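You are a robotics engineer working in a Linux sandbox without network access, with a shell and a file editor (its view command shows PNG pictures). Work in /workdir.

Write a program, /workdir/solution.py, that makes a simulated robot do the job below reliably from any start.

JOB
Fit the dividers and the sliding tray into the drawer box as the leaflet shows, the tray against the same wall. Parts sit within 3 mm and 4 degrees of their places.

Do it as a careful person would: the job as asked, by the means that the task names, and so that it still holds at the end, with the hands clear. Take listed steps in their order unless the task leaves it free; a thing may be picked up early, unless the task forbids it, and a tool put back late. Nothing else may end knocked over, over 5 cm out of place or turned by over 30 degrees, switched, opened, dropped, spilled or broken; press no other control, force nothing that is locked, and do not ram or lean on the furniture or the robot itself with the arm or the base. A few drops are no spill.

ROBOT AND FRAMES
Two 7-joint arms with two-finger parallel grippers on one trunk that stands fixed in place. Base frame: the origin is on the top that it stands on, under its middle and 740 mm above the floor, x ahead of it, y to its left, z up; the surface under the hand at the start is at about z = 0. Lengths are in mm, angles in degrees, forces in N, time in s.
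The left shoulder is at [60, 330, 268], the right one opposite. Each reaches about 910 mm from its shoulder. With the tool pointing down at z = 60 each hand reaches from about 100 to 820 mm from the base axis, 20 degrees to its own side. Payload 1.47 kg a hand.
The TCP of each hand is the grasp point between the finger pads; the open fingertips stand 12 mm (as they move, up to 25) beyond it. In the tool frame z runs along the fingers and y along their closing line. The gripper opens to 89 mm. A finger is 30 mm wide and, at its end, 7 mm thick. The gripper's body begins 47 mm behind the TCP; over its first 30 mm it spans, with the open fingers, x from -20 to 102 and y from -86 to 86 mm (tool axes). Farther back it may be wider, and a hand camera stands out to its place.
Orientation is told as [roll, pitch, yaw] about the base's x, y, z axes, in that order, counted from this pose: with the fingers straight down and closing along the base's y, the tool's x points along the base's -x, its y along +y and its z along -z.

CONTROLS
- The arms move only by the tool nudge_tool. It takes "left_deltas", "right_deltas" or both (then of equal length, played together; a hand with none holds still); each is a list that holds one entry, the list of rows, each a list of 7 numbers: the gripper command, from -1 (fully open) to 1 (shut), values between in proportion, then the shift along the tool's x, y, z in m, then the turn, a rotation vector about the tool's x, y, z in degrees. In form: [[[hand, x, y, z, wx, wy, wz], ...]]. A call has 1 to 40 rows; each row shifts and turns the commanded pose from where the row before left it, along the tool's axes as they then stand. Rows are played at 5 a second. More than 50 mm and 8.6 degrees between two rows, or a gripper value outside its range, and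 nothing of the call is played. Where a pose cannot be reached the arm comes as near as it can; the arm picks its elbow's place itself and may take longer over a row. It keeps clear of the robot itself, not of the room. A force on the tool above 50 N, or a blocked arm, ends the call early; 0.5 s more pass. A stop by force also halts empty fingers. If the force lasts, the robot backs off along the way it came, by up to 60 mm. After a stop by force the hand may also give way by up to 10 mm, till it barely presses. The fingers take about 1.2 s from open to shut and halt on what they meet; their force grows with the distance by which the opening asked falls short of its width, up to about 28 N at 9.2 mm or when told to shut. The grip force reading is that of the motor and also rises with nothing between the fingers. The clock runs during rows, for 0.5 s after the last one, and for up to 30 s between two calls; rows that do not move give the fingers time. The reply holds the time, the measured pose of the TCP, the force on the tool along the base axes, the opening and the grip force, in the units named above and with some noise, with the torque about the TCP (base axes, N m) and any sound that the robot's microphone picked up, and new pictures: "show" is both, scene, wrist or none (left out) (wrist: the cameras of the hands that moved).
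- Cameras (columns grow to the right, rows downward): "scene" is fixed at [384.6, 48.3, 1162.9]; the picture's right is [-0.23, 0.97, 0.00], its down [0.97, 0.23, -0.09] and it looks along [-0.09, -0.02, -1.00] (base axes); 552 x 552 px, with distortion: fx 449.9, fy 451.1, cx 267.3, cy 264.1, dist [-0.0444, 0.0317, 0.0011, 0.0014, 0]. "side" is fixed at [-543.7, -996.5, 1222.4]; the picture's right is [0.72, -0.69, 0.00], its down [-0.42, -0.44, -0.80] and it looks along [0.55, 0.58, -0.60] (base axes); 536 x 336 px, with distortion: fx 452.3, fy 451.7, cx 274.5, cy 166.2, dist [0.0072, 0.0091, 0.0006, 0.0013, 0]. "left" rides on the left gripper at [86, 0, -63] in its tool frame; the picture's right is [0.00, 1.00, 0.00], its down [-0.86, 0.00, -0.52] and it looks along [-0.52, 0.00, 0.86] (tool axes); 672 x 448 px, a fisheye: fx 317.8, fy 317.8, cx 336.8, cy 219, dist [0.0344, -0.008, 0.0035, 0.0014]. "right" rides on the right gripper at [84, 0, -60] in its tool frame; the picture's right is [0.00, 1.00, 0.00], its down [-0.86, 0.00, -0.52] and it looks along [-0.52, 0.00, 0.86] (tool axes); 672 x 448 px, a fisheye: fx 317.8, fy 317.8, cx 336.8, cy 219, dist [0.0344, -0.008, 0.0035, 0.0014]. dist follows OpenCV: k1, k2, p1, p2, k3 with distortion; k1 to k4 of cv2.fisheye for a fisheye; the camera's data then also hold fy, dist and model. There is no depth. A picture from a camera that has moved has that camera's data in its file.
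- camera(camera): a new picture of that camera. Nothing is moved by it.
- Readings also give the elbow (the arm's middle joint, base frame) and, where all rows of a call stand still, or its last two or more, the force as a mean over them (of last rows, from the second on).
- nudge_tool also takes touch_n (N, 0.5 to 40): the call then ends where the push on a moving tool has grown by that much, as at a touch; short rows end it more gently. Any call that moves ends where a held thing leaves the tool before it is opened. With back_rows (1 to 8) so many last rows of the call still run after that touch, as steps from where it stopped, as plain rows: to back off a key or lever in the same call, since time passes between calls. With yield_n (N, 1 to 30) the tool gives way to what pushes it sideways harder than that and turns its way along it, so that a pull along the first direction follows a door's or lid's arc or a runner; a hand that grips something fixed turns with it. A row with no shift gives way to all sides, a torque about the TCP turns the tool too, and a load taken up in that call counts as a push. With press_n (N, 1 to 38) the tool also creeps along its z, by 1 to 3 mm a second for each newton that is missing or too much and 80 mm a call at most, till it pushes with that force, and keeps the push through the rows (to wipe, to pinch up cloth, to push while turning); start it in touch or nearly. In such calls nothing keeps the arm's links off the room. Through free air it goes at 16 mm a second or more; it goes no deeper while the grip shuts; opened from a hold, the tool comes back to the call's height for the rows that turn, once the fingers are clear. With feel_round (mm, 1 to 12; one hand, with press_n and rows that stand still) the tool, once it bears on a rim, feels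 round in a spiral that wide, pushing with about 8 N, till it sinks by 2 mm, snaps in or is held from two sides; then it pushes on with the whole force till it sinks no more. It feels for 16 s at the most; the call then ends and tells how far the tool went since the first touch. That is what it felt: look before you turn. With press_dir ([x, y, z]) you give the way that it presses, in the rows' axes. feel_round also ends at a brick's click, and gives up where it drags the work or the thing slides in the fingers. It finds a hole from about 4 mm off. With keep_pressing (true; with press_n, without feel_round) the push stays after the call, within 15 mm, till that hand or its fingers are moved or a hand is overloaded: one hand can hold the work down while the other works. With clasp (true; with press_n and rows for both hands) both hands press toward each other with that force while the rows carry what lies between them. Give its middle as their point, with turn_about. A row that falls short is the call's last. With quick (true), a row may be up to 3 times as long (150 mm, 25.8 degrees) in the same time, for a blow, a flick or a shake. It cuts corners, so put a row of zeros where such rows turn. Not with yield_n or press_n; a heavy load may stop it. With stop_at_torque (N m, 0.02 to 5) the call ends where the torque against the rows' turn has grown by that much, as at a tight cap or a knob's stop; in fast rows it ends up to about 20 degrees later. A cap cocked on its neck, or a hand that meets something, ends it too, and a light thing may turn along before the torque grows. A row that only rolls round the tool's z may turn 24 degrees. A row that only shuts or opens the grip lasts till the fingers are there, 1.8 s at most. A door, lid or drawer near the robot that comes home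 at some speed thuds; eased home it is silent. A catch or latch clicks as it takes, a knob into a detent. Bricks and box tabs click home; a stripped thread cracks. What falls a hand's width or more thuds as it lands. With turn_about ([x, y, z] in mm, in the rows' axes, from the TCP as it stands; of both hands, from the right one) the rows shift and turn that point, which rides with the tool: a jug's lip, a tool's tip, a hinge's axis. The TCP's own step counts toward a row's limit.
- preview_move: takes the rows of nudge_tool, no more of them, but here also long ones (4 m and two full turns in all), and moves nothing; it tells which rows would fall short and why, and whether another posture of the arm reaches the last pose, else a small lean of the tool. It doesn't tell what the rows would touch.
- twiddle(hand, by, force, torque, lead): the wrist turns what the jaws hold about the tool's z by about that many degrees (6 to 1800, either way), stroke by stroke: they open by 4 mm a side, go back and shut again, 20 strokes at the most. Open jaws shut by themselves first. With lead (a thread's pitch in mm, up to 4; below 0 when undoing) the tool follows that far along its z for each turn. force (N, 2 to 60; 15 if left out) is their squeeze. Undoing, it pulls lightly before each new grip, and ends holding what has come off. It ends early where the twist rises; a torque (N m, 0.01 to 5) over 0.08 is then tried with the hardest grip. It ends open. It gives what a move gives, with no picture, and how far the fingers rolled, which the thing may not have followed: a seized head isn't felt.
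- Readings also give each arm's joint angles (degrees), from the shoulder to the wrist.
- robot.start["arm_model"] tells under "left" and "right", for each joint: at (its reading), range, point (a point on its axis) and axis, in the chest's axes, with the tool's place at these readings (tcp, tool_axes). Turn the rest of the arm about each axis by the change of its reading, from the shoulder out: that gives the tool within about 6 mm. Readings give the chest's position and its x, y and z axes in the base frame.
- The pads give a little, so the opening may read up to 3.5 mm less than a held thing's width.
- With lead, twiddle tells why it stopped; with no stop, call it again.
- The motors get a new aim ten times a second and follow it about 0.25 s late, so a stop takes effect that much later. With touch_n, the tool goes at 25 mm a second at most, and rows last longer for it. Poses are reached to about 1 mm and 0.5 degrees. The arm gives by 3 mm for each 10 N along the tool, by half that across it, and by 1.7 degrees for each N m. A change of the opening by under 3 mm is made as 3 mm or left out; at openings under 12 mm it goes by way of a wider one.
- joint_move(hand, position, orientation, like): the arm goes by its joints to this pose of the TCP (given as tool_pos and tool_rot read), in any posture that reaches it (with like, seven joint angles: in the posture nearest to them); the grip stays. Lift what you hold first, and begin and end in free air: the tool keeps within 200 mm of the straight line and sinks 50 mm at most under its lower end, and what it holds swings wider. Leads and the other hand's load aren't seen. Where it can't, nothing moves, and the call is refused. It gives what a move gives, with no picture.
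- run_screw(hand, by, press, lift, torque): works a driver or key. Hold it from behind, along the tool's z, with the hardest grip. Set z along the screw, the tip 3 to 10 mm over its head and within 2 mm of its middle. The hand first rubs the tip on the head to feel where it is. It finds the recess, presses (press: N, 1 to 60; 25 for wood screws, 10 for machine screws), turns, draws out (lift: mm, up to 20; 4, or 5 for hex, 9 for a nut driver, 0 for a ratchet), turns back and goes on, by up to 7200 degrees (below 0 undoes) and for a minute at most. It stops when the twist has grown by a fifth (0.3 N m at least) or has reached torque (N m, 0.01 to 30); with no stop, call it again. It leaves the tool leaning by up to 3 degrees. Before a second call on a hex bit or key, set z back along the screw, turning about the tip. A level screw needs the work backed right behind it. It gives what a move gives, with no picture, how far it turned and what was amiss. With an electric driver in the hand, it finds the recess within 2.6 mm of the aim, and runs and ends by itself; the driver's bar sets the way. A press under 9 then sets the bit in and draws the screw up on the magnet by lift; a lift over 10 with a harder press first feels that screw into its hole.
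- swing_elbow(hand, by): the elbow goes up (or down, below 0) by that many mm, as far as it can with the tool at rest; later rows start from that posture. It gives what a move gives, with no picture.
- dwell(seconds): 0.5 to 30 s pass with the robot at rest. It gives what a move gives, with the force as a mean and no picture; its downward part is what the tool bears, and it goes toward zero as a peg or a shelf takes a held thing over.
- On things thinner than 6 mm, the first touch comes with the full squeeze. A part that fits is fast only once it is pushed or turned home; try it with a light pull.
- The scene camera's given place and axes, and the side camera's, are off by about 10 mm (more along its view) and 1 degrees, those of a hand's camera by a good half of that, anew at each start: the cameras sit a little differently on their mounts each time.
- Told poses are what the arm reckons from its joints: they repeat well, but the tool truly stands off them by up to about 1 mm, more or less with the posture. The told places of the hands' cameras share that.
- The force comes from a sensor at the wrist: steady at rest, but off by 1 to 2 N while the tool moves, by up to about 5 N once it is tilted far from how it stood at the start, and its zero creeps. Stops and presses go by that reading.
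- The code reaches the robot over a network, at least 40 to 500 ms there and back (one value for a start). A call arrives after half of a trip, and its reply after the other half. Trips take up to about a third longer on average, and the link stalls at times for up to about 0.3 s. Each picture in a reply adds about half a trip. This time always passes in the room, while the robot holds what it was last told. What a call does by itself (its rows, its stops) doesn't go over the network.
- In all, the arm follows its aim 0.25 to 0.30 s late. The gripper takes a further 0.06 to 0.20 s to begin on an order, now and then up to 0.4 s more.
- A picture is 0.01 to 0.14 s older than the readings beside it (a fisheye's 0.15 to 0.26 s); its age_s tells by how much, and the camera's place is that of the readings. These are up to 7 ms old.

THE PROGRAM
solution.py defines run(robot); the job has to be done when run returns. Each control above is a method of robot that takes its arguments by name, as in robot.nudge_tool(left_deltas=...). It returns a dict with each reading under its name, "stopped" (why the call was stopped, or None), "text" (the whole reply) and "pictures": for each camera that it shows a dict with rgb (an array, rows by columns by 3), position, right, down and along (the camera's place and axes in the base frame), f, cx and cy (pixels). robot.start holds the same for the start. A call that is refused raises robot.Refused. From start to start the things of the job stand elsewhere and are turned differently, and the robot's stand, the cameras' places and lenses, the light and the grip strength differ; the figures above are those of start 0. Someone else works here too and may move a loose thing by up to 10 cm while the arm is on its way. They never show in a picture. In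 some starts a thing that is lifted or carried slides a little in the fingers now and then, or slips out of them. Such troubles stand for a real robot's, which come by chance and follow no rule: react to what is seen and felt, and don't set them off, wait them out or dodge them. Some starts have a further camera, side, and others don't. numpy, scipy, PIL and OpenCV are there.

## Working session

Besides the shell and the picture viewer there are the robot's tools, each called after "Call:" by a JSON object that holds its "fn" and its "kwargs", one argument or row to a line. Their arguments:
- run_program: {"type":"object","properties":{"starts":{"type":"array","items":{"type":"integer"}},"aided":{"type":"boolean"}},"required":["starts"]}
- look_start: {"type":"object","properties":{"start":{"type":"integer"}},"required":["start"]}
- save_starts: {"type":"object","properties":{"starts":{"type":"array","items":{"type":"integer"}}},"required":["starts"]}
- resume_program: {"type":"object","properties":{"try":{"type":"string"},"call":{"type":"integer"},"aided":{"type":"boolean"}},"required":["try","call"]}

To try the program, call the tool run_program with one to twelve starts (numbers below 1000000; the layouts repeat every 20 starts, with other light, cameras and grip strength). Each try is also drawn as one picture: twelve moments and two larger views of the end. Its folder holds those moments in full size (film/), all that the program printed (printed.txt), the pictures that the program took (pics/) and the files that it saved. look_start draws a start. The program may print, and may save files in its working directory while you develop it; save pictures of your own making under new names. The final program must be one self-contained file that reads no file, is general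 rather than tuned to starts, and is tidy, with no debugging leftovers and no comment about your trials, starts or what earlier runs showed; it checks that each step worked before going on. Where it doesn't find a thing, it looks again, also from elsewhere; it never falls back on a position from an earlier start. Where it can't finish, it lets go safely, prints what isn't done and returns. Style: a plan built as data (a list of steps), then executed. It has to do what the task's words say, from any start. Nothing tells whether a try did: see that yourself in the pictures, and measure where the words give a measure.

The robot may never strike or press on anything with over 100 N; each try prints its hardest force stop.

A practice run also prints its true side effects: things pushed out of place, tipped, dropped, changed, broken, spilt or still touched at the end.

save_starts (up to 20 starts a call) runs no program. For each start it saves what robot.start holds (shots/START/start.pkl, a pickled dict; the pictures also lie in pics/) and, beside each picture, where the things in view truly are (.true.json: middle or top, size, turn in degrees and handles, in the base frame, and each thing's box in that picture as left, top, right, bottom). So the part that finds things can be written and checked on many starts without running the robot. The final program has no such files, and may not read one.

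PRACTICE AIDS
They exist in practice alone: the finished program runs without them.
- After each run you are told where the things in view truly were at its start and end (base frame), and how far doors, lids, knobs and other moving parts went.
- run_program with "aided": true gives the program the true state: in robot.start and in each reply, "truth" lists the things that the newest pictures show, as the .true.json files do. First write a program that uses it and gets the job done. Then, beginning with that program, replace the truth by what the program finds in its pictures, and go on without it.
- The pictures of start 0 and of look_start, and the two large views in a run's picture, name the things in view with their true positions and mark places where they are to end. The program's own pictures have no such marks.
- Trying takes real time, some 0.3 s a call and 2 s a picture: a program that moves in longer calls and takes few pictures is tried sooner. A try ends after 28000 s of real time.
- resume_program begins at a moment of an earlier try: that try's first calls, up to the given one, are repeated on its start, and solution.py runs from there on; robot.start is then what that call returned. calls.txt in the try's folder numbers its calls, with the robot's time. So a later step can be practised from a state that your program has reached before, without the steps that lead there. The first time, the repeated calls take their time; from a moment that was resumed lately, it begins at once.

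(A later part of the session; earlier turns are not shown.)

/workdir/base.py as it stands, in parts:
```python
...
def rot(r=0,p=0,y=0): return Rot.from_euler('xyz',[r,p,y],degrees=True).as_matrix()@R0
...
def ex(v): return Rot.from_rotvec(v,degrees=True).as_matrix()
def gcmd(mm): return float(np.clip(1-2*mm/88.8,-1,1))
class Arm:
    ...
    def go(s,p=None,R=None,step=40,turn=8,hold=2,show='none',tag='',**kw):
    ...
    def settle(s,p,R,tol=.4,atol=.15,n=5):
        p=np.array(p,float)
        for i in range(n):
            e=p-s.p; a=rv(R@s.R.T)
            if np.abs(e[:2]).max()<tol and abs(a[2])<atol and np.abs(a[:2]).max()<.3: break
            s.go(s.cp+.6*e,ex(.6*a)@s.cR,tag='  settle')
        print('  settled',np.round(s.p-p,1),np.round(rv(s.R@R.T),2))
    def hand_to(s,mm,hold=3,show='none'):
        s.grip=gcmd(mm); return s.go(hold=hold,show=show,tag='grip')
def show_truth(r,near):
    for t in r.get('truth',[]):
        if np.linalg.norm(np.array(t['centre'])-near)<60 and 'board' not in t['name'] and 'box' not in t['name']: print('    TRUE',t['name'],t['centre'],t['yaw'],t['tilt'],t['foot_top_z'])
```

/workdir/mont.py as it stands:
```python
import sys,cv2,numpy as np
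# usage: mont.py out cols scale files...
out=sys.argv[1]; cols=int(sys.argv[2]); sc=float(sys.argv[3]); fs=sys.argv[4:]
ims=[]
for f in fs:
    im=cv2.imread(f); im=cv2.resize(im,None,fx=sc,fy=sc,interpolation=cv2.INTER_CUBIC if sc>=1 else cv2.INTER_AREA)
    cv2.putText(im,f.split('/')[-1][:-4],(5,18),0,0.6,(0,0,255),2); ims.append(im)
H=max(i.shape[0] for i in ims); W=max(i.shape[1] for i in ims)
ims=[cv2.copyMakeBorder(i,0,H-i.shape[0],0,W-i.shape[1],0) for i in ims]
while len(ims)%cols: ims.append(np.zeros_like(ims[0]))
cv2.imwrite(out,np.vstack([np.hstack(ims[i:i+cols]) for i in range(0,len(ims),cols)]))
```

```bash
cd /workdir; cut -c1-170 runs/004_start1/printed.txt | grep -v "settle l" | sed -n '1,200p' | cut -c1-150 | awk 'NR<32 || (NR>50 && NR<75) || NR>112'
```

```text
 l to [390.9 247.5 306.3] err [ 0.4 -0.3 -0.5] [ 0.1 -0.   0. ] f [ 0.5 -0.1  0.3] tq [0.01 0.07 0.  ] gap 88.7 t 3.5  
 l to [390.9 247.5 306.3] err [-0.1  0.3 -0.2] [-0.2  0.1 -0.2] f [ 0.1 -0.2  0.5] tq [0.03 0.   0.  ] gap 88.7 t 7.1  
 r to [ 371.1 -125.5  322.4] err [-0.1  0.   0.1] [-0.  -0.1 -0.1] f [ 0.  -0.1  0.2] tq [0.01 0.01 0.  ] gap 88.7 t 10.7  
 r to [ 371.1 -125.5  322.4] err [ 0.1  0.  -0.1] [ 0.   0.  -0.2] f [ 0.  -0.1  0.1] tq [0.03 0.   0.  ] gap 88.7 t 14.3  
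 r to [ 330. -420.  300.] err [-0.3  0.1 -0.2] [-0.1  0.  -0.2] f [0.  0.  0.1] tq [0.   0.01 0.01] gap 88.7 t 17.0  
 l to [371. 293. 190.] err [-0.4  0.1 -0.1] [-0.2  0.3  0. ] f [0.4 0.1 0.4] tq [-0.02  0.05 -0.01] gap 20.1 t 19.0  
 l to [371. 293.  90.] err [-0.5  0.3 -0.1] [-0.2  0.3  0. ] f [-0.1  0.3  0.4] tq [-0.05 -0.01  0.  ] gap 20.1 t 20.8  
  settled [0.3 0.2 0. ] [ 0.2 -0.3  0. ]
 l to [371.3 292.8  62.1] err [ 0.2 -0.1  0. ] [ 0.08 -0.12  0.  ] f [ 0.1 -0.3  0.1] tq [0.04 0.   0.  ] gap 20.1 t 24.6  
grip l to [371.3 292.8  62.1] err [ 0.2 -0.1  0. ] [ 0.18 -0.12  0.  ] f [ 0.3 -0.1  0.2] tq [0.04 0.02 0.  ] gap 6.0 t 26.8  
 l to [371.3 292.8  87.1] err [ 0.1  0.1 -0.7] [ 0.08 -0.12  0.  ] f [ 0.4 -0.3 -0.5] tq [ 0.05  0.06 -0.01] gap 6.0 t 28.9  
 l to [371.  293.  175.1] err [-0.1  0.4 -0.2] [ 0.08 -0.12  0.  ] f [ 0.3  0.  -0.2] tq [ 0.    0.03 -0.01] gap 6.0 t 30.6  
    TRUE long divider [370.0, 293.0, 147.0] 0.0 0 [125.0, 170.0]
 l to [340.5  23.5 175.1] err [-0.3 -0.3 -0.9] [-0.1 -0.   0.3] f [ 0.   0.1 -0.3] tq [-0.01  0.    0.  ] gap 6.0 t 34.3  
 l to [340.5  23.5 161.1] err [ 0.2  0.  -0.3] [-0.1  0.  -0.2] f [ 0.2  0.3 -0.1] tq [-0.04  0.03  0.  ] gap 6.0 t 35.7  
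  settled [ 0.   0.1 -0.4] [-0.1  0.  -0.2]
 l to [340.3  23.6 161.5] err [ 0.2 -0.1 -0.8] [-0.1  0.  -0.2] f [ 0.2 -0.4 -0.3] tq [0.05 0.02 0.  ] gap 6.0 t 44.1  
    TRUE long divider [340.0, 24.0, 133.0] -90.0 0 [110.0, 156.0]
enter l to [340.3  23.6 158.5] err [ 0.2 -0.2 -0.5] [-0.1  0.  -0.2] f [ 0.3 -0.1 -0.5] tq [0.01 0.04 0.  ] gap 6.0 t 45.9  
enter l to [340.3  23.6 155.5] err [-0.2 -0.3 -0.4] [-0.1  0.1 -0.2] f [ 0.2  0.1 -0.3] tq [-0.01  0.02  0.  ] gap 6.0 t 47.5  
enter l to [340.3  23.6 152.5] err [0.4 0.  0.2] [-0.2  0.  -0.1] f [1.  0.  0.1] tq [-0.03  0.05  0.06] gap 6.0 t 49.1  
enter l to [340.3  23.6 149.5] err [ 0.4 -0.4 -0.7] [-0.1  0.  -0.1] f [ 0.6 -0.3 -0.2] tq [0.04 0.05 0.03] gap 6.0 t 50.7  
down l to [340.3  23.6  60.1] err [ 0.3 -0.5 10. ] [-0.2  0.  -0.1] f [1.  0.  0.9] tq [-0.05  0.08  0.07] gap 6.0 t 55.9 stopped in row 22 (left hand
bottom at 19.999999999999993
 l to [340.6  23.1  70.1] err [0. 0. 0.] [0. 0. 0.] f [0.7 0.  0.5] tq [-0.01  0.04  0.04] gap 6.0 t 57.3  
    TRUE long divider [341.0, 24.0, 43.0] -90.0 0 [20.0, 65.0]
grip l to [340.6  23.1  70.1] err [0. 0. 0.] [0. 0. 0.] f [ 0.4 -0.1  0.5] tq [0.02 0.06 0.  ] gap 13.9 t 59.5  
 l to [340.6  23.1 190. ] err [-0.7 -0.1  0. ] [0. 0. 0.] f [0.3 0.1 0.3] tq [0.   0.04 0.  ] gap 13.9 t 61.3  
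    TRUE long divider [341.0, 24.0, 43.0] -90.0 0 [20.0, 65.0]
 l to [371. 401. 190.] err [-1.7  0.6  0.8] [ 0.2 -0.2  0.2] f [-0.1 -0.5  0.3] tq [ 0.08 -0.03 -0.01] gap 20.1 t 65.0  
 l to [371. 401.  90.] err [-1.5  0.8  1.2] [ 0.2 -0.1  0.2] f [0.4 0.  0.2] tq [0.01 0.05 0.  ] gap 20.1 t 66.7  
grip l to [420.6  23.5  70.4] err [-0.4 -0.2 -0.1] [0. 0. 0.] f [ 0.3 -0.1  0.3] tq [0.02 0.03 0.01] gap 13.9 t 106.6  
 l to [420.6  23.5 190. ] err [-1.   0.4  0.1] [-0.1  0.   0. ] f [ 0.6 -0.1  0. ] tq [0.02 0.08 0.  ] gap 13.9 t 108.4  
    TRUE long divider [421.0, 24.0, 43.0] -90.0 0 [20.0, 65.0]
 l to [371. 365. 190.] err [-1.7  0.9 -1.7] [-0.3 -0.1  0.1] f [ 0.2 -0.3 -0.2] tq [0.05 0.02 0.  ] gap 20.1 t 112.1  
 l to [371. 365.  90.] err [-1.4 -0.2 -1. ] [-0.3 -0.   0.1] f [0.3 0.1 0. ] tq [-0.02  0.04  0.  ] gap 20.1 t 113.9  
  settled [ 0.4 -0.3  0.2] [ 0.2 -0.1  0.1]
 l to [372.3 365.2  63.2] err [-1.3 -0.2 -1.6] [-0.16 -0.1   0.22] f [0.2 0.3 0. ] tq [-0.04  0.02  0.  ] gap 20.1 t 119.1  
grip l to [372.3 365.2  63.2] err [-1.3 -0.2 -1.6] [-0.16 -0.1   0.22] f [0.2 0.4 0.2] tq [-0.03  0.01  0.  ] gap 6.0 t 121.3  
 l to [372.3 365.2  88.2] err [-1.4 -0.5 -1.3] [-0.16 -0.1   0.22] f [ 0.4 -0.2 -0.4] tq [0.04 0.06 0.  ] gap 6.0 t 123.4  
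 l to [371.  365.  174.6] err [-1.6  0.1 -1.7] [-0.16 -0.1   0.22] f [ 0.5 -0.1 -0.5] tq [0.02 0.07 0.  ] gap 6.0 t 125.2  
    TRUE cross divider [369.0, 365.0, 146.0] 0.0 0 [123.0, 168.0]
 l to [380.5  -4.  174.6] err [-0.1 -0.4 -0.2] [-0.1 -0.   0.1] f [ 0.6 -0.1  0. ] tq [0.02 0.08 0.  ] gap 6.0 t 128.5  
 l to [380.5  -4.  160.6] err [-0.3 -0.3 -0.2] [-0.1 -0.   0.1] f [ 0.7 -0.1 -0.6] tq [0.02 0.11 0.  ] gap 6.0 t 129.9  
  settled [-0.3 -0.3 -0.2] [-0.1 -0.   0.1]
 l to [380.5  -4.  160.6] err [-0.3 -0.3 -0.1] [-0.1 -0.   0.1] f [ 0.6  0.1 -0.4] tq [-0.01  0.1   0.  ] gap 6.0 t 131.2  
    TRUE cross divider [380.0, -4.0, 133.0] 0.0 0 [111.0, 156.0]
enter l to [380.5  -4.  157.6] err [-0.2  0.   0. ] [-0.1 -0.   0.1] f [ 0.6 -0.1 -0.1] tq [0.01 0.08 0.  ] gap 6.0 t 133.0  
enter l to [380.5  -4.  154.6] err [-0.3  0.2 -0.1] [-0.1 -0.   0.1] f [ 0.3 -0.2 -0.1] tq [0.04 0.05 0.  ] gap 6.0 t 134.6  
enter l to [380.5  -4.  151.6] err [-0.1  0.1 -0.1] [-0.1 -0.   0.1] f [ 0.3 -0.2 -0.1] tq [0.03 0.04 0.01] gap 6.0 t 136.2  
enter l to [380.5  -4.  148.6] err [-0.2  0.4  0. ] [-0.1 -0.   0.1] f [ 0.5 -0.1 -0.3] tq [0.01 0.06 0.01] gap 6.0 t 137.8  
down l to [380.5  -4.   59.6] err [ 0.1 -0.1  9.9] [-0.1 -0.1 -0. ] f [0.  0.5 0.9] tq [ 0.02  0.04 -0.02] gap 6.0 t 143.1 stopped in row 23 (left han
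bottom at 19.9
 l to [380.6  -4.1  69.5] err [0. 0. 0.] [0. 0. 0.] f [0.1 0.3 0.1] tq [ 0.    0.01 -0.03] gap 6.0 t 144.4  
    TRUE long divider [341.0, 24.0, 43.0] -90.0 0 [20.0, 65.0]
 l to [371. 257.  90.] err [-1.4 -0.4  0. ] [ 0.2 -0.2  0. ] f [ 0.3 -0.1 -0.1] tq [0.01 0.04 0.  ] gap 20.1 t 198.3  
  settled [ 0.  -0.4  0.1] [ 0.2 -0.2  0. ]
 l to [371.7 256.9  61.9] err [-0.9 -0.4  0.1] [-0.06 -0.34  0.  ] f [ 0.4 -0.4  0.2] tq [0.06 0.05 0.01] gap 20.1 t 203.7  
grip l to [371.7 256.9  61.9] err [-0.9 -0.3  0.1] [-0.06 -0.34  0.  ] f [0.3 0.  0.2] tq [ 0.09  0.03 -0.01] gap 6.0 t 206.2  
 l to [371.7 256.9  86.9] err [-0.6 -0.1 -0.7] [-0.06 -0.34  0.  ] f [-0.2 -0.1 -0.3] tq [ 0.02 -0.04 -0.01] gap 6.0 t 208.3  
 l to [371. 257. 175.] err [-0.8 -0.3 -0.1] [-0.06 -0.34  0.  ] f [ 0.2  0.1 -0.6] tq [ 0.    0.03 -0.01] gap 6.0 t 210.1  
    TRUE cross divider [370.0, 257.0, 147.0] 0.0 0 [125.0, 170.0]
 l to [380.3 -60.  175. ] err [ 0.1 -0.2 -0.6] [ 0.  -0.1  0.1] f [ 0.  -0.1 -0.4] tq [0.01 0.   0.  ] gap 6.0 t 213.0  
 l to [380.3 -60.  161. ] err [ 0.1 -0.2 -0.7] [ 0.1 -0.1  0.1] f [ 0.2  0.  -0.5] tq [0.   0.03 0.  ] gap 6.0 t 214.4  
  settled [ 0.1 -0.2 -0.7] [ 0.1 -0.1  0.1]
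 l to [380.3 -60.  161. ] err [ 0.1 -0.2 -0.8] [ 0.1 -0.1  0.1] f [ 0.3  0.  -0.3] tq [0.   0.04 0.  ] gap 6.0 t 215.8  
    TRUE cross divider [380.0, -60.0, 133.0] 0.0 0 [110.0, 155.0]
enter l to [380.3 -60.  158. ] err [ 0.2 -0.1 -0.4] [ 0.1 -0.1  0.1] f [ 0.2  0.  -0.1] tq [0.   0.03 0.  ] gap 6.0 t 217.6  
enter l to [380.3 -60.  155. ] err [ 0.3 -0.2 -0.9] [ 0.1 -0.1  0.1] f [ 0.   0.  -0.3] tq [0. 0. 0.] gap 6.0 t 219.2  
enter l to [380.3 -60.  152. ] err [ 0.3 -0.1 -0.4] [ 0.1 -0.1  0.1] f [ 0.4  0.2 -0.3] tq [ 0.01  0.06 -0.03] gap 6.0 t 220.8  
enter l to [380.3 -60.  149. ] err [ 0.2  0.  -0.8] [ 0.1 -0.1  0.1] f [ 0.2  0.  -0.6] tq [ 0.01  0.04 -0.01] gap 6.0 t 222.4  
down l to [380.3 -60.   60. ] err [ 0.5 -0.1 10. ] [ 0.1 -0.1  0. ] f [ 0.  -0.3  1. ] tq [0.1  0.06 0.  ] gap 6.0 t 227.6 stopped in row 22 (left han
bottom at 20.0
 l to [380.8 -60.1  70. ] err [0.1 0.  0. ] [0. 0. 0.] f [ 0.  -0.2  0.4] tq [ 0.06  0.03 -0.03] gap 6.0 t 229.0  
    TRUE cross divider [381.0, -60.0, 43.0] 0.0 0 [20.0, 65.0]
    TRUE cross divider [380.0, -4.0, 43.0] 0.0 0 [20.0, 65.0]
grip l to [380.8 -60.1  70. ] err [ 0.1  0.  -0.1] [0. 0. 0.] f [ 0.2 -0.5  0.1] tq [0.08 0.02 0.  ] gap 13.9 t 231.0  
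 l to [380.8 -60.1 190. ] err [ 0.   0.6 -0.3] [-0.1 -0.  -0. ] f [ 0.2 -0.2  0.2] tq [0.03 0.02 0.  ] gap 13.9 t 232.8  
    TRUE cross divider [381.0, -60.0, 43.0] 0.0 0 [20.0, 65.0]
    TRUE cross divider [380.0, -4.0, 43.0] 0.0 0 [20.0, 65.0]
 l to [371. 221. 190.] err [-0.8  0.4  0.2] [ 0.1 -0.1  0.1] f [0.4 0.  0.1] tq [0.   0.05 0.  ] gap 13.9 t 235.7  
 l to [371. 221.  90.] err [-0.7  0.  -0.2] [ 0.1 -0.1  0. ] f [0.  0.2 0.2] tq [-0.04 -0.01  0.  ] gap 13.9 t 237.4  
  settled [ 0.1  0.  -0.1] [ 0.1 -0.1  0.1]
 l to [371.4 221.   74.1] err [-0.2 -0.2  0.4] [ 0.16 -0.16  0.  ] f [ 0.4  0.1 -0.2] tq [-0.02  0.07  0.01] gap 13.9 t 240.9  
grip l to [371.4 221.   74.1] err [-0.2 -0.2  0.4] [ 0.16 -0.16  0.  ] f [ 0.3  0.  -0.3] tq [-0.02  0.04 -0.01] gap 6.0 t 243.3  
 l to [371.4 221.   99.1] err [-0.6  0.3  0.2] [ 0.16 -0.16  0.  ] f [-0.3  0.1 -0.3] tq [-0.02 -0.04 -0.01] gap 6.0 t 245.4  
 l to [371.  221.  187.5] err [-0.6  0.2  0.3] [ 0.16 -0.16  0.1 ] f [ 0.1  0.1 -0.6] tq [-0.01  0.02  0.  ] gap 6.0 t 247.2  
    TRUE cross divider [370.0, 221.0, 148.0] 0.0 0 [125.0, 170.0]
 l to [380.7 108.  187.5] err [-0.6 -0.4  0.1] [ 0.  -0.1  0. ] f [-0.1 -0.1 -0.1] tq [ 0.02 -0.01  0.  ] gap 6.0 t 249.0  
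 l to [380.7 108.  173.5] err [-0.7 -0.1  0.2] [ 0.1 -0.1  0. ] f [ 0.6  0.4 -0.3] tq [-0.06  0.08  0.  ] gap 6.0 t 250.4  
  settled [ 0.1  0.  -0.3] [-0.4 -0.   0.1]
 l to [381.5 108.1 173. ] err [-0.6 -0.1  0.3] [-0.1 -0.3  0. ] f [ 0.3  0.1 -0.1] tq [-0.02  0.05  0.  ] gap 6.0 t 258.7  
    TRUE cross divider [381.0, 108.0, 133.0] 0.0 0 [111.0, 156.0]
enter l to [381.5 108.1 170. ] err [-0.6 -0.1 -0.1] [-0.1 -0.3  0. ] f [ 0.1 -0.1 -0.2] tq [ 0.02  0.01 -0.01] gap 6.0 t 260.6  
enter l to [381.5 108.1 167. ] err [-0.2 -0.1  0.4] [-0.1 -0.3  0. ] f [0.1 0.2 0. ] tq [-0.03  0.    0.  ] gap 6.0 t 262.2  
enter l to [381.5 108.1 164. ] err [-0.6  0.2 -0. ] [-0.1 -0.3  0. ] f [-0.2  0.2 -0.6] tq [-0.03 -0.03  0.  ] gap 6.0 t 263.8  
enter l to [381.5 108.1 161. ] err [-0.6  0.1  0.1] [-0.1 -0.3  0. ] f [ 0.1 -0.3 -0.4] tq [0.04 0.01 0.  ] gap 6.0 t 265.4  
down l to [381.5 108.1  72.5] err [-0.6 -0.  10. ] [-0.1 -0.4  0. ] f [-0.4 -0.3  1.8] tq [0.07 0.18 0.01] gap 6.0 t 270.7 stopped in row 23 (left han
bottom at 20.0
 l to [380.9 108.1  82.5] err [0. 0. 0.] [0. 0. 0.] f [ 0.  -0.1  0.4] tq [ 0.04 -0.03 -0.02] gap 6.0 t 272.1  
    TRUE cross divider [381.0, 108.0, 43.0] 0.0 0 [20.0, 65.0]
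    TRUE cross divider [381.0, 52.0, 43.0] 0.0 0 [20.0, 65.0]
grip l to [380.9 108.1  82.5] err [0. 0. 0.] [0. 0. 0.] f [ 0.1 -0.5  0.2] tq [0.07 0.01 0.  ] gap 13.9 t 274.1  
 l to [380.9 108.1 190. ] err [ 0.2 -0.4  0. ] [-0.   0.2  0.1] f [ 0.3 -0.3 -0.2] tq [0.04 0.05 0.  ] gap 13.9 t 275.9  
    TRUE cross divider [381.0, 108.0, 43.0] 0.0 0 [20.0, 65.0]
    TRUE cross divider [381.0, 52.0, 43.0] 0.0 0 [20.0, 65.0]
```

View /workdir/runs/004_start1/film.png

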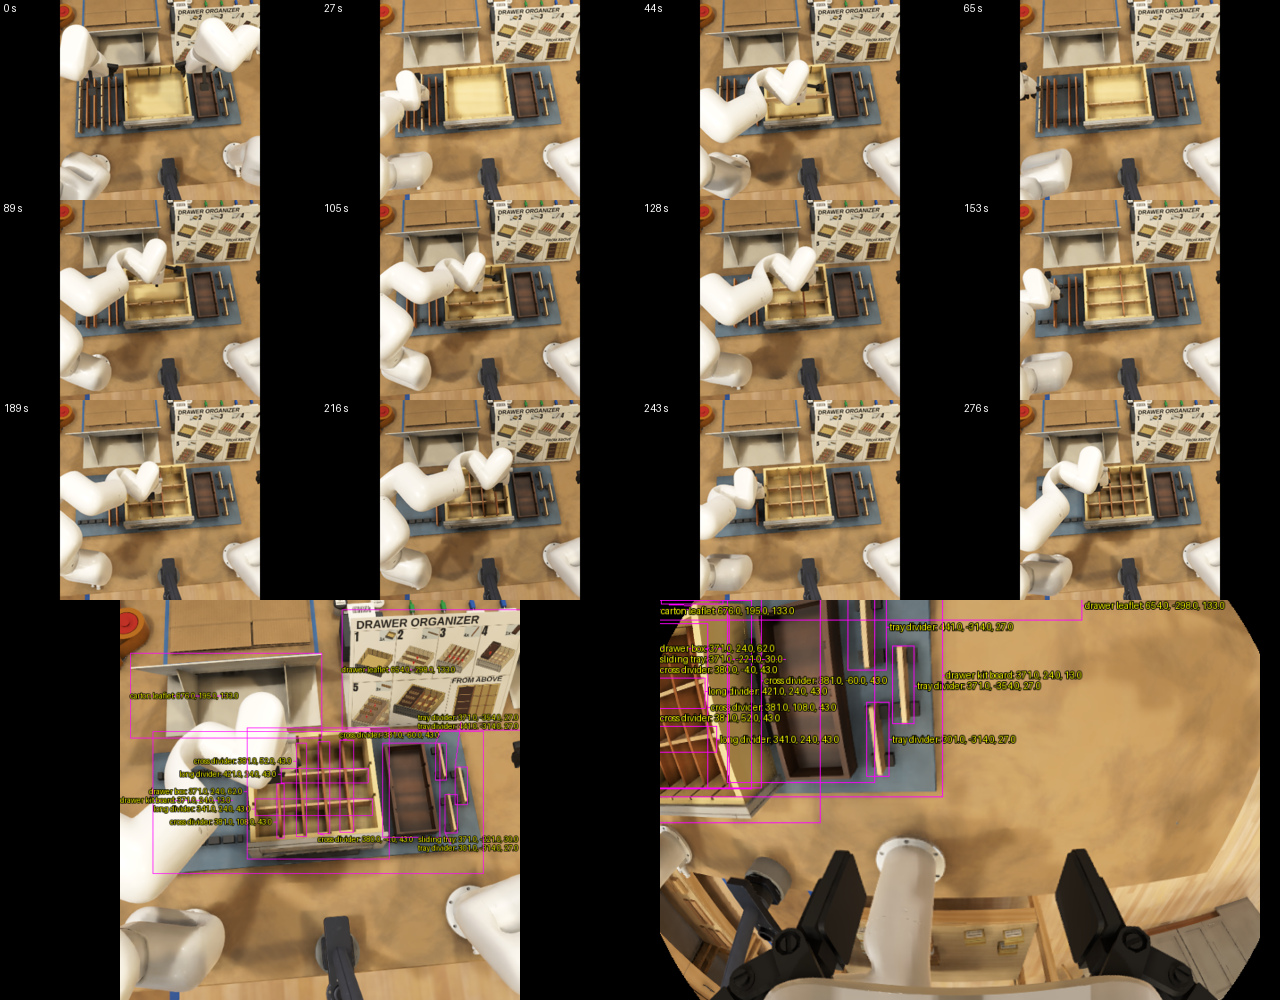

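```bash
cd /workdir; P=runs/004_start1/pics; F=($(ls $P/*left.png)); echo ${F[@]##*/}; python3 mont.py tmp/b.png 3 0.8 ${F[1]} ${F[2]} ${F[3]} ${F[4]} ${F[5]} ${F[6]} ${F[32]} ${F[33]} ${F[34]} ${F[35]} ${F[36]} ${F[16]}
cat base.py > solution.py; cat >> solution.py <<'EOF'
def truth(robot,A,name):
    r=robot.camera(camera=A.hand); T=r['truth']
    return [t for t in T if t['name']==name]
def run(robot):
    L=Arm(robot,'left'); R=Arm(robot,'right')
    box=np.array([380.5,24,0])
    L.go([330,420,300])
    R.grip=gcmd(30)
    R.go([371,-221-48,200],rot(0,0,180),show='wrist')
    R.go([371,-221-48,100],rot(0,0,180),show='wrist')
    t=truth(robot,R,'sliding tray')[0]; print(t)
    yaw=t['yaw']+90; c=np.array(t['centre']); Rg=rot(0,0,180+yaw)
    g=c+ex([0,0,yaw])@[0,-48,0]
    R.go([g[0],g[1],85],Rg,show='wrist'); R.settle([g[0],g[1],85],Rg)
    R.go(R.cp+[0,0,48+25-24-85],step=5,touch_n=4)
    R.hand_to(0,4,show='wrist'); dz=R.p[2]-12
    R.go(R.cp+[0,0,25],step=8,show='wrist')
    R.go([R.cp[0],R.cp[1],125+dz],show='wrist'); print(truth(robot,R,'sliding tray'))
    R.go(box+[0,88-48-6,125+dz],rot(0,0,180),show='both')
    R.settle(box+[0,88-48-6,125+dz],rot(0,0,180))
    R.go(R.cp+[0,0,-65],step=5,touch_n=5,show='wrist')
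    print('bottom',R.p[2]-dz)
    R.go(R.cp+[0,0,1.0])
    R.go(R.cp+[0,10,0],step=1,touch_n=3,show='wrist')
    R.go(R.cp+[0,0,-3],step=1,touch_n=3)
    R.hand_to(20)
    R.go([R.cp[0],R.cp[1],190],show='both')
    t=truth(robot,R,'sliding tray')[0]; print(t)
    tc=np.array(t['centre'])
    for src,dx in zip(([371,-354],[441,-314],[301,-314]),(0,58.5,-58.5)):
        R.grip=gcmd(20)
        R.go([src[0],src[1],190],rot(0,0,180),show='wrist')
        R.go([src[0],src[1],80],show='wrist')
        R.settle([src[0],src[1],80],rot(0,0,180))
        R.go(R.cp+[0,0,42+25-16-80],step=5,touch_n=4)
        R.hand_to(0,4,show='wrist'); dz=R.p[2]-12; off=src[0]-R.p[0]
        R.go(R.cp+[0,0,25],step=8)
        R.go([src[0],src[1],125+dz],show='wrist')
        Rt=rot(0,0,270); d=np.array([tc[0]+dx,tc[1],0])-Rt[:,0]*off
        R.go(d+[0,0,125+dz],Rt,show='wrist')
        R.go(d+[0,0,104+dz],Rt)
        R.settle(d+[0,0,104+dz],Rt)
        R.go(show='both'); show_truth(R.r,R.p-[0,0,dz-15])
        for k in range(4):
            r=R.go(R.cp+[0,0,-3],step=1.5,touch_n=4,tag='enter')
            if r['stopped']: break
        else:
            r=R.go([R.cp[0],R.cp[1],dz+60],step=4,touch_n=8,tag='down')
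        print('bottom at',R.p[2]-dz)
        R.go(show='both'); show_truth(R.r,R.p-[0,0,dz-15])
        R.hand_to(14)
        R.go([R.cp[0],R.cp[1],190],show='wrist'); show_truth(R.r,np.array([*d[:2],80]))
    R.go([330,-420,300],rot(0,0,180),show='both')
EOF
```

```text
000_left.png 009_left.png 013_left.png 016_left.png 026_left.png 034_left.png 036_left.png 039_left.png 044_left.png 046_left.png 057_left.png 065_left.png 067_left.png 070_left.png 075_left.png 077_left.png 081_left.png 088_left.png 090_left.png 092_left.png 099_left.png 102_left.png 109_left.png 116_left.png 118_left.png 120_left.png 125_left.png 127_left.png 131_left.png 138_left.png 140_left.png 142_left.png 145_left.png 148_left.png 157_left.png 163_left.png 165_left.png
```

View /workdir/tmp/b.png

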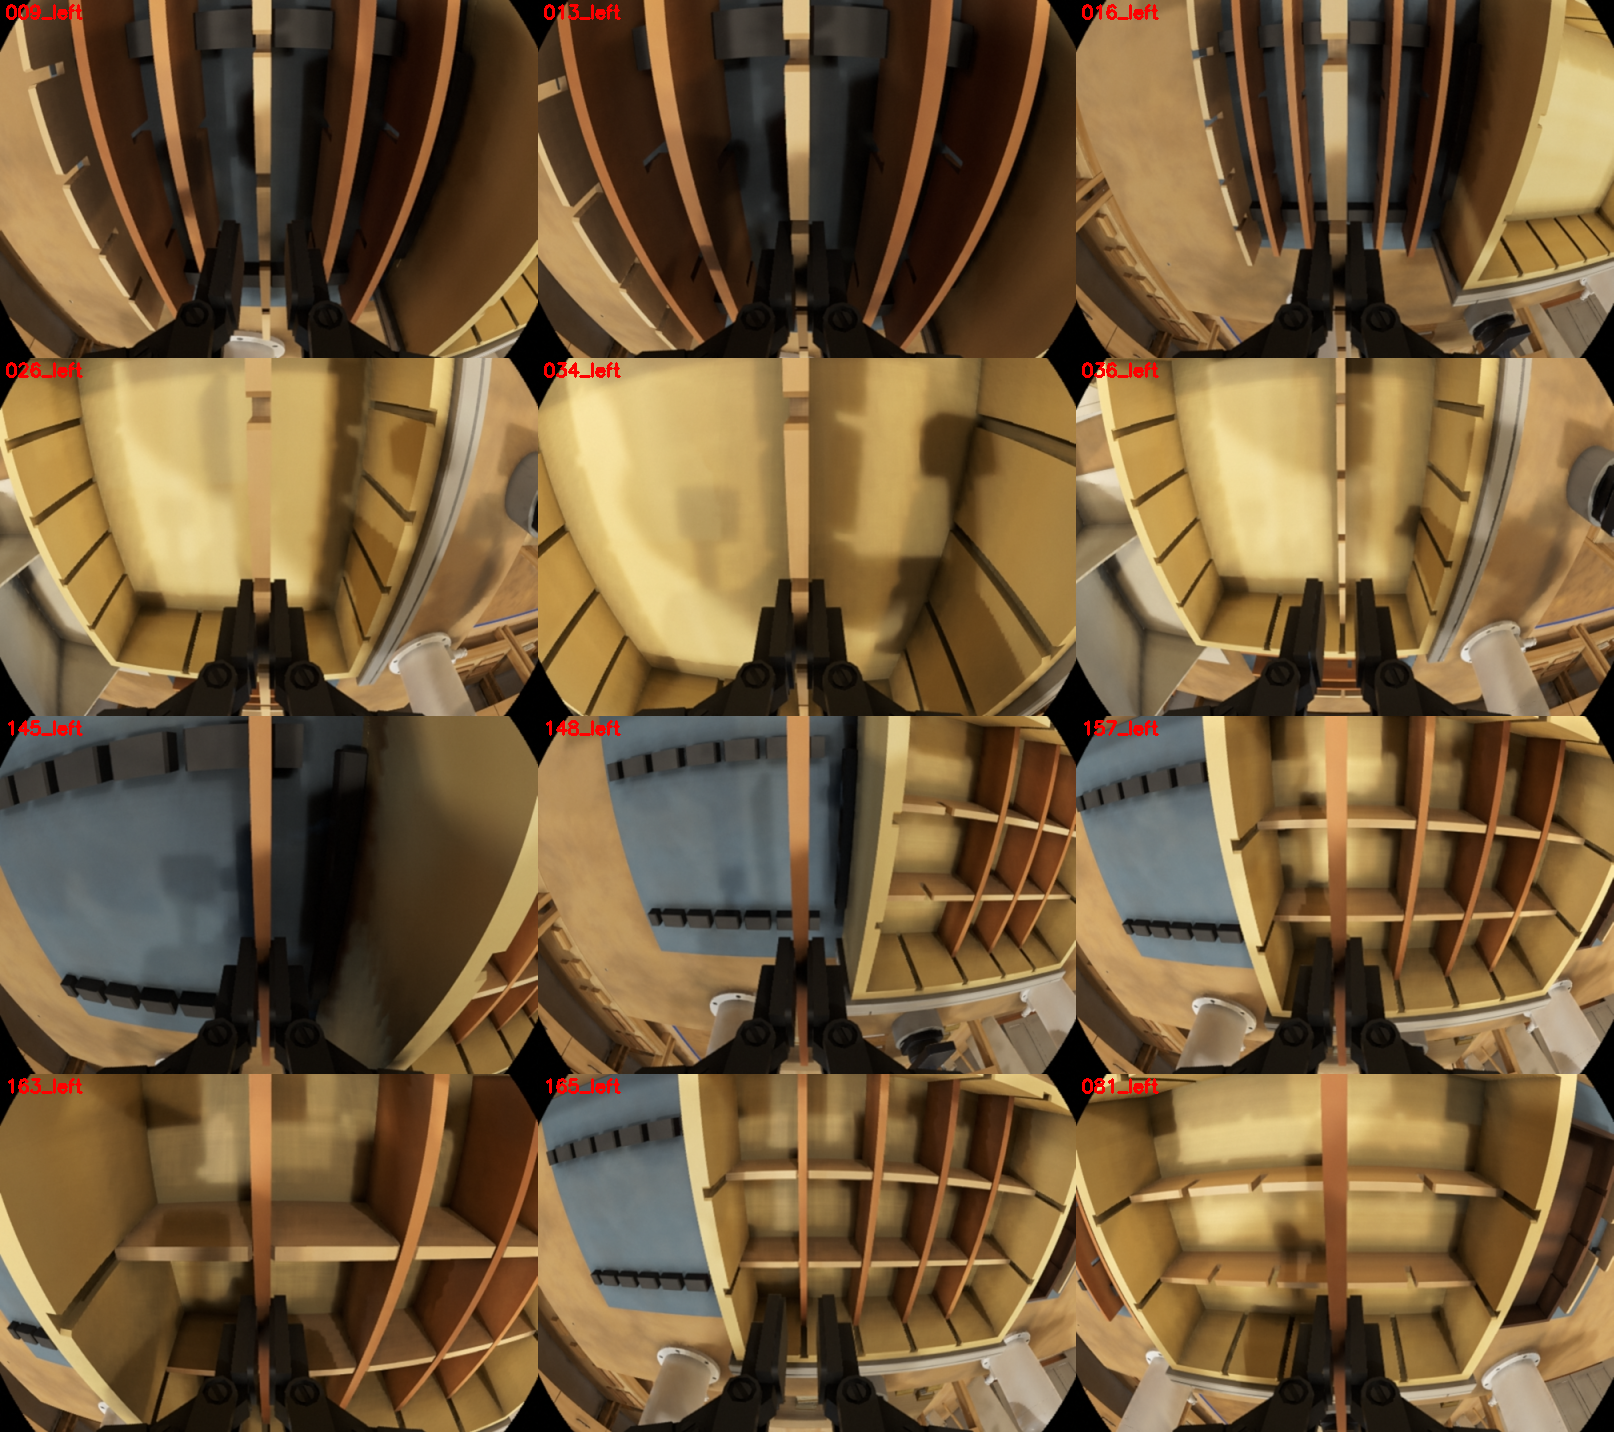

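Call:
{"fn": "resume_program", "kwargs": {
  "try": "004_start1",
  "call": 137,
  "aided": true
}}

```text
start 1: the program ran to its end; ended at 454 s after 94 calls; force stops 0; side effects: none; picture: runs/005_start1/film.png
truly, at the start (base frame, mm): long divider middle [371.0, 293.0, 35.0], turned 0.0 degrees; long divider middle [371.0, 401.0, 35.0], turned 0.0 degrees; cross divider middle [371.0, 221.0, 35.0], turned 0.0 degrees; cross divider middle [371.0, 257.0, 35.0], turned 0.0 degrees; cross divider middle [371.0, 329.0, 35.0], turned 0.0 degrees; cross divider middle [371.0, 365.0, 35.0], turned 0.0 degrees; sliding tray middle [371.0, -221.0, 30.0], turned -90.0 degrees; tray divider middle [301.0, -314.0, 27.0], turned 0.0 degrees; tray divider middle [441.0, -314.0, 27.0], turned 0.0 degrees; tray divider middle [371.0, -354.0, 27.0], turned 0.0 degrees; drawer box middle [371.0, 24.0, 62.0], turned -90.0 degrees; drawer kit board middle [371.0, 24.0, 13.0], turned -90.0 degrees; carton leaflet middle [676.0, 195.0, 133.0], turned 90.0 degrees; drawer leaflet middle [654.0, -298.0, 133.0], turned -91.0 degrees
truly, at the end (base frame, mm): long divider middle [341.0, 24.0, 43.0], turned -90.0 degrees; long divider middle [421.0, 24.0, 43.0], turned -90.0 degrees; cross divider middle [381.0, 108.0, 43.0], turned 0.0 degrees; cross divider middle [381.0, -60.0, 43.0], turned 0.0 degrees; cross divider middle [381.0, 52.0, 43.0], turned 0.0 degrees; cross divider middle [381.0, -4.0, 43.0], turned 0.0 degrees; sliding tray middle [380.0, 112.0, 83.0], turned -90.0 degrees; tray divider middle [322.0, 112.0, 85.0], turned 90.0 degrees; tray divider middle [439.0, 112.0, 85.0], turned 90.0 degrees; tray divider middle [380.0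, 112.0, 85.0], turned 90.0 degrees; drawer leaflet middle [654.0, -298.0, 133.0], turned -91.0 degrees
.03  0.01] gap 6.0 t 428.8  
  settle r to [322.7 111.7 143.5] err [-0.3  0.5 -0.1] [-0.22  0.08 -0.44] f [-0.1 -0.3 -0.5] tq [ 0.04 -0.02  0.01] gap 6.0 t 430.1  
  settle r to [322.8 111.4 143.6] err [ 0.5 -0.3  0.7] [-0.38  0.02 -0.06] f [-0.3 -0.1 -0.8] tq [ 0.01 -0.04  0.01] gap 6.0 t 431.5  
  settle r to [322.3 111.7 143.3] err [-0.2 -0.5 -0.3] [-0.5  -0.04  0.12] f [ 0.   0.1 -0.9] tq [-0.02  0.    0.01] gap 6.0 t 432.9  
  settle r to [322.6 111.9 143.7] err [-0.5 -1.1  0.3] [-0.02  0.4  -0.2 ] f [-0.5  0.  -0.9] tq [ 0.   -0.07  0.  ] gap 6.0 t 434.3  
  settled [-0.4 -0.8  0.3] [ 0.4  0.4 -0.2]
 r to [322.6 111.9 143.7] err [-0.4 -1.1  0.4] [-0.02  0.4  -0.2 ] f [-0.5  0.  -1. ] tq [ 0.01 -0.07  0.  ] gap 6.0 t 435.7  
    TRUE tray divider [322.0, 112.0, 120.0] 90.0 1 [104.0, 135.0]
enter r to [322.6 111.9 140.7] err [-0.2 -0.5  0.1] [-0.02  0.4  -0.2 ] f [ 0.1 -0.1 -0.6] tq [-0.02 -0.02  0.02] gap 6.0 t 437.5  
enter r to [322.6 111.9 137.7] err [ 0.4 -0.1  2.1] [-0.22  0.3  -0.1 ] f [0.8 0.1 2.1] tq [-0.13 -0.02  0.04] gap 6.0 t 439.1  
enter r to [322.6 111.9 134.7] err [ 0.  -0.8  0. ] [-0.02  0.4  -0.2 ] f [ 0.1  0.  -0.9] tq [0.02 0.   0.02] gap 6.0 t 440.7  
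enter r to [322.6 111.9 131.7] err [ 0.  -0.4 -0.3] [-0.02  0.4  -0.2 ] f [-0.1  0.  -0.8] tq [ 0.   -0.02  0.01] gap 6.0 t 442.2  
down r to [322.6 111.9  99.7] err [ 0.4 -0.4  9.7] [-0.12  0.4  -0.2 ] f [-0.2 -0.5  0.5] tq [-0.06  0.02  0.  ] gap 6.0 t 444.7 stopped in row 8 (right hand): the force on the tool changed by as much as was asked; the commanded pose now lies on the row's line, as far along as the tool got 
bottom at 69.7
 r to [323.  111.5 109.4] err [0.  0.1 0. ] [0. 0. 0.] f [-0.1 -0.2  0. ] tq [-0.04 -0.01  0.  ] gap 6.0 t 446.0  
    TRUE sliding tray [380.0, 112.0, 83.0] -90.0 0 [65.0, 101.0]
    TRUE tray divider [323.0, 112.0, 85.0] 90.0 0 [70.0, 100.0]
    TRUE tray divider [380.0, 112.0, 85.0] 90.0 0 [70.0, 100.0]
grip r to [323.  111.5 109.4] err [0.  0.1 0. ] [0. 0. 0.] f [-0.2 -0.2 -0.8] tq [ 0.03 -0.02  0.01] gap 13.9 t 448.1  
 r to [323.  111.5 190. ] err [-0.3  0.1 -0.2] [0. 0. 0.] f [-0.2  0.  -0.7] tq [ 0.   -0.03  0.01] gap 13.9 t 449.9  
    TRUE sliding tray [380.0, 112.0, 83.0] -90.0 0 [65.0, 101.0]
    TRUE tray divider [322.0, 112.0, 85.0] 90.0 0 [70.0, 100.0]
    TRUE tray divider [380.0, 112.0, 85.0] 90.0 0 [70.0, 100.0]
 r to [ 330. -420.  300.] err [-0.1  0.3  0.5] [-0.1 -0.2 -0. ] f [-0.3 -0.1 -0.9] tq [ 0.02 -0.05  0.  ] gap 13.9 t 454.0
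```

```bash
cd /workdir; grep -v "settle r" runs/005_start1/printed.txt | cut -c1-150 | head -50;  P=runs/005_start1/pics; F=($(ls $P/*right.png)); echo ${F[@]##*/}; python3 mont.py tmp/b.png 3 0.8 ${F[2]} ${F[4]} ${F[5]} ${F[7]} ${F[9]} ${F[11]} ${F[12]} ${F[15]} ${F[16]} ${F[18]} ${F[19]} ${F[21]}
```

```text
 l to [330. 420. 300.] err [ 0.3 -0.1  0. ] [0.2 0.  0.2] f [0.  0.1 0.1] tq [-0.02  0.    0.  ] gap 88.7 t 279.0  
 r to [ 371. -269.  200.] err [-0.1  0.5  0.1] [-0.1  0.2 -0.2] f [-0.2 -0.5 -0.2] tq [ 0.07 -0.04  0.  ] gap 29.9 t 281.1  
 r to [ 371. -269.  100.] err [-0.1 -0.4  0.3] [-0.1  0.2 -0.2] f [-0.1 -0.4 -0.2] tq [ 0.06 -0.02  0.01] gap 29.9 t 283.0  
{'name': 'sliding tray', 'centre': [371.0, -221.0, 30.0], 'size': [104.0, 234.0, 36.0], 'yaw': -90.0, 'tilt': 0, 'foot_top_z': [12.0, 48.0]}
 r to [ 371. -269.   85.] err [-0.1 -0.4  0.2] [-0.1  0.2 -0.2] f [-0.1 -0.3 -0.5] tq [ 0.04 -0.02  0.01] gap 29.9 t 284.9  
  settled [ 0.6 -0.4 -0.1] [-0.1  0.1 -0.2]
 r to [ 371.  -268.9   48.5] err [ 0.4 -0.2  0.1] [-0.2  -0.12 -0.2 ] f [-0.3 -0.3 -0.2] tq [ 0.05 -0.05  0.  ] gap 29.9 t 294.8  
grip r to [ 371.  -268.9   48.5] err [ 0.4 -0.1  0.2] [-0.1  -0.12 -0.2 ] f [-0.4  0.3  0.5] tq [0.1  0.12 0.03] gap 8.0 t 297.2  
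 r to [ 371.  -268.9   73.5] err [-0.1  0.2  1.1] [ 0.1  -0.12 -0.2 ] f [-0.1  0.1 -2. ] tq [-0.09 -0.02  0.  ] gap 8.0 t 299.3  
 r to [ 371.  -268.9  161.7] err [ 0.  -0.1  0.3] [ 0.   -0.12 -0.2 ] f [-0.1 -0.3 -2. ] tq [-0.03 -0.01  0.  ] gap 8.0 t 301.2  
[{'name': 'sliding tray', 'centre': [371.0, -221.0, 143.0], 'size': [104.0, 234.0, 36.0], 'yaw': -90.0, 'tilt': 0, 'foot_top_z': [125.0, 161.0]}]
 r to [380.5  58.  161.7] err [0.6 0.  0.5] [ 0.1 -0.1  0.1] f [-0.1 -0.4 -2.2] tq [-0.02 -0.01  0.01] gap 8.0 t 304.6  
  settled [-0.2  0.4 -0.3] [ 0.1 -0.1  0.1]
 r to [380.1  58.4  96.2] err [0.8 0.1 5.8] [ 0.28 -0.28  0.28] f [-0.2 -0.5 -1.5] tq [ 0.   -0.06 -0.01] gap 8.0 t 312.6 stopped in row 14 (right han
bottom 65.3
 r to [380.9  58.5 103. ] err [-0.1 -0.4 -0.5] [0. 0. 0.] f [-0.3 -0.6 -1.7] tq [ 0.   -0.04  0.  ] gap 8.0 t 314.1  
 r to [380.9  68.5 103. ] err [ 0.4 -4.3 -0.3] [0. 0. 0.] f [-0.4 -0.7 -2.2] tq [ 0.01 -0.08  0.  ] gap 8.0 t 316.5 stopped in row 8 (right hand): the
 r to [381.3  64.2  99.7] err [-0.3 -0.1  2.4] [0. 0. 0.] f [-0.2 -0.3 -1.8] tq [-0.02 -0.04  0.01] gap 8.0 t 318.2 stopped in row 4 (right hand): the
grip r to [381.   64.1 102.1] err [0.2 0.  0. ] [0. 0. 0.] f [-0.1 -0.6 -0.2] tq [ 0.09 -0.02  0.  ] gap 19.6 t 320.1  
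 r to [381.   64.1 190. ] err [ 0.1 -0.1  0.1] [0. 0. 0.] f [-0.1 -0.5 -0.2] tq [ 0.07 -0.01  0.  ] gap 19.6 t 321.9  
{'name': 'sliding tray', 'centre': [381.0, 112.0, 83.0], 'size': [104.0, 234.0, 36.0], 'yaw': -90.0, 'tilt': 0, 'foot_top_z': [65.0, 101.0]}
 r to [ 371. -354.  190.] err [-0.1  0.4 -1.5] [ 0.1 -0.1  0.1] f [ 0.   0.  -0.3] tq [0. 0. 0.] gap 19.6 t 325.9  
 r to [ 371. -354.   80.] err [ 0.   0.2 -1.5] [0.1 0.  0.1] f [-0.3 -0.4 -0.2] tq [ 0.06 -0.05  0.  ] gap 19.6 t 327.8  
  settled [ 0.   0.2 -1.5] [0.1 0.  0.1]
 r to [ 371. -354.   51.] err [ 0.3  0.5 -1. ] [ 0.1 -0.1  0.1] f [-0.5 -0.3 -0.2] tq [ 0.05 -0.07  0.01] gap 19.6 t 330.3  
grip r to [ 371. -354.   51.] err [ 0.3  0.5 -1. ] [ 0.1 -0.1  0.1] f [-0.2 -0.1 -0.1] tq [ 0.02 -0.02  0.01] gap 6.0 t 332.6  
 r to [ 371. -354.   76.] err [ 0.1  0.4 -1.2] [ 0.1 -0.1  0.1] f [-0.3 -0.6 -0.5] tq [ 0.09 -0.05  0.01] gap 6.0 t 334.7  
 r to [ 371. -354.  163.] err [-0.2 -0.2 -1.9] [ 0.1 -0.1  0.1] f [-0.2 -0.5 -0.6] tq [ 0.07 -0.04 -0.01] gap 6.0 t 336.5  
 r to [381.  112.3 163. ] err [ 0.3  0.6 -0.1] [-0.  -0.2 -0.1] f [-0.2 -0.3 -0.3] tq [ 0.05 -0.04 -0.01] gap 6.0 t 340.2  
 r to [381.  112.3 142. ] err [ 0.5  0.4 -0.8] [-0.  -0.2 -0.1] f [-0.2 -0.3 -0.2] tq [ 0.05 -0.03  0.  ] gap 6.0 t 341.8  
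  settled [-0.1  0.2  0.5] [ 0.   0.3 -0.1]
 r to [380.4 111.8 142.8] err [ 0.5  0.7 -0.3] [-0.    0.06 -0.22] f [-0.2 -0.2 -0.7] tq [ 0.04 -0.03  0.  ] gap 6.0 t 345.9  
    TRUE sliding tray [381.0, 112.0, 83.0] -90.0 0 [65.0, 101.0]
    TRUE tray divider [381.0, 112.0, 120.0] 90.0 0 [105.0, 135.0]
enter r to [380.4 111.8 139.8] err [ 0.8  0.7 -0.5] [-0.    0.06 -0.22] f [-0.3 -0.5 -0.3] tq [ 0.08 -0.06  0.  ] gap 6.0 t 347.7  
enter r to [380.4 111.8 136.8] err [ 0.8  0.2 -0.9] [-0.    0.06 -0.22] f [-0.3  0.2 -0.4] tq [ 0.01 -0.03  0.01] gap 6.0 t 349.2  
enter r to [380.4 111.8 133.8] err [0.7 0.1 0.1] [-0.    0.06 -0.22] f [-0.2 -0.2 -0.4] tq [ 0.05 -0.04  0.  ] gap 6.0 t 350.8  
enter r to [380.4 111.8 130.8] err [ 0.6 -0.  -0.2] [-0.    0.06 -0.22] f [-0.1 -0.3 -0.3] tq [ 0.04 -0.02  0.  ] gap 6.0 t 352.4  
down r to [380.4 111.8  98. ] err [1.1 0.9 9.9] [-0.    0.06 -0.22] f [-1.  -0.4  0.6] tq [ 0.04 -0.06  0.02] gap 6.0 t 355.0 stopped in row 9 (right 
bottom at 69.9
 r to [381.5 112.7 107.9] err [0.1 0.  0. ] [0. 0. 0.] f [-0.8 -0.5  0.1] tq [ 0.07 -0.04  0.02] gap 6.0 t 356.4  
    TRUE cross divider [381.0, 108.0, 43.0] 0.0 0 [20.0, 65.0]
    TRUE sliding tray [381.0, 112.0, 83.0] -90.0 0 [65.0, 101.0]
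    TRUE tray divider [381.0, 113.0, 85.0] 90.0 0 [70.0, 100.0]
grip r to [381.5 112.7 107.9] err [-0.4 -0.1  0. ] [0. 0. 0.] f [-0.3 -0.1 -0.1] tq [ 0.03 -0.04  0.  ] gap 13.9 t 358.6  
 r to [381.5 112.7 190. ] err [-0.6 -0.3 -0.3] [0. 0. 0.] f [-0.4 -0.4 -0.4] tq [ 0.06 -0.06  0.  ] gap 13.9 t 360.4  
    TRUE cross divider [381.0, 108.0, 43.0] 0.0 0 [20.0, 65.0]
    TRUE sliding tray [381.0, 112.0, 83.0] -90.0 0 [65.0, 101.0]
    TRUE tray divider [381.0, 112.0, 85.0] 90.0 0 [70.0, 100.0]
 r to [ 441. -314.  190.] err [-0.3 -0.7 -1.6] [ 0.2 -0.1  0. ] f [-0.2 -0.2 -0.3] tq [ 0.03 -0.03  0.  ] gap 20.1 t 364.1  
172_right.png 173_right.png 174_right.png 175_right.png 183_right.png 184_right.png 185_right.png 186_right.png 188_right.png 192_right.png 194_right.png 197_right.png 198_right.png 199_right.png 200_right.png 202_right.png 204_right.png 205_right.png 210_right.png 216_right.png 218_right.png 219_right.png 220_right.png 228_right.png 230_right.png 231_right.png 236_right.png 242_right.png 244_right.png 245_right.png 246_right.png 249_right.png 251_right.png 252_right.png 260_right.png 266_right.png 268_right.png 269_right.png
```

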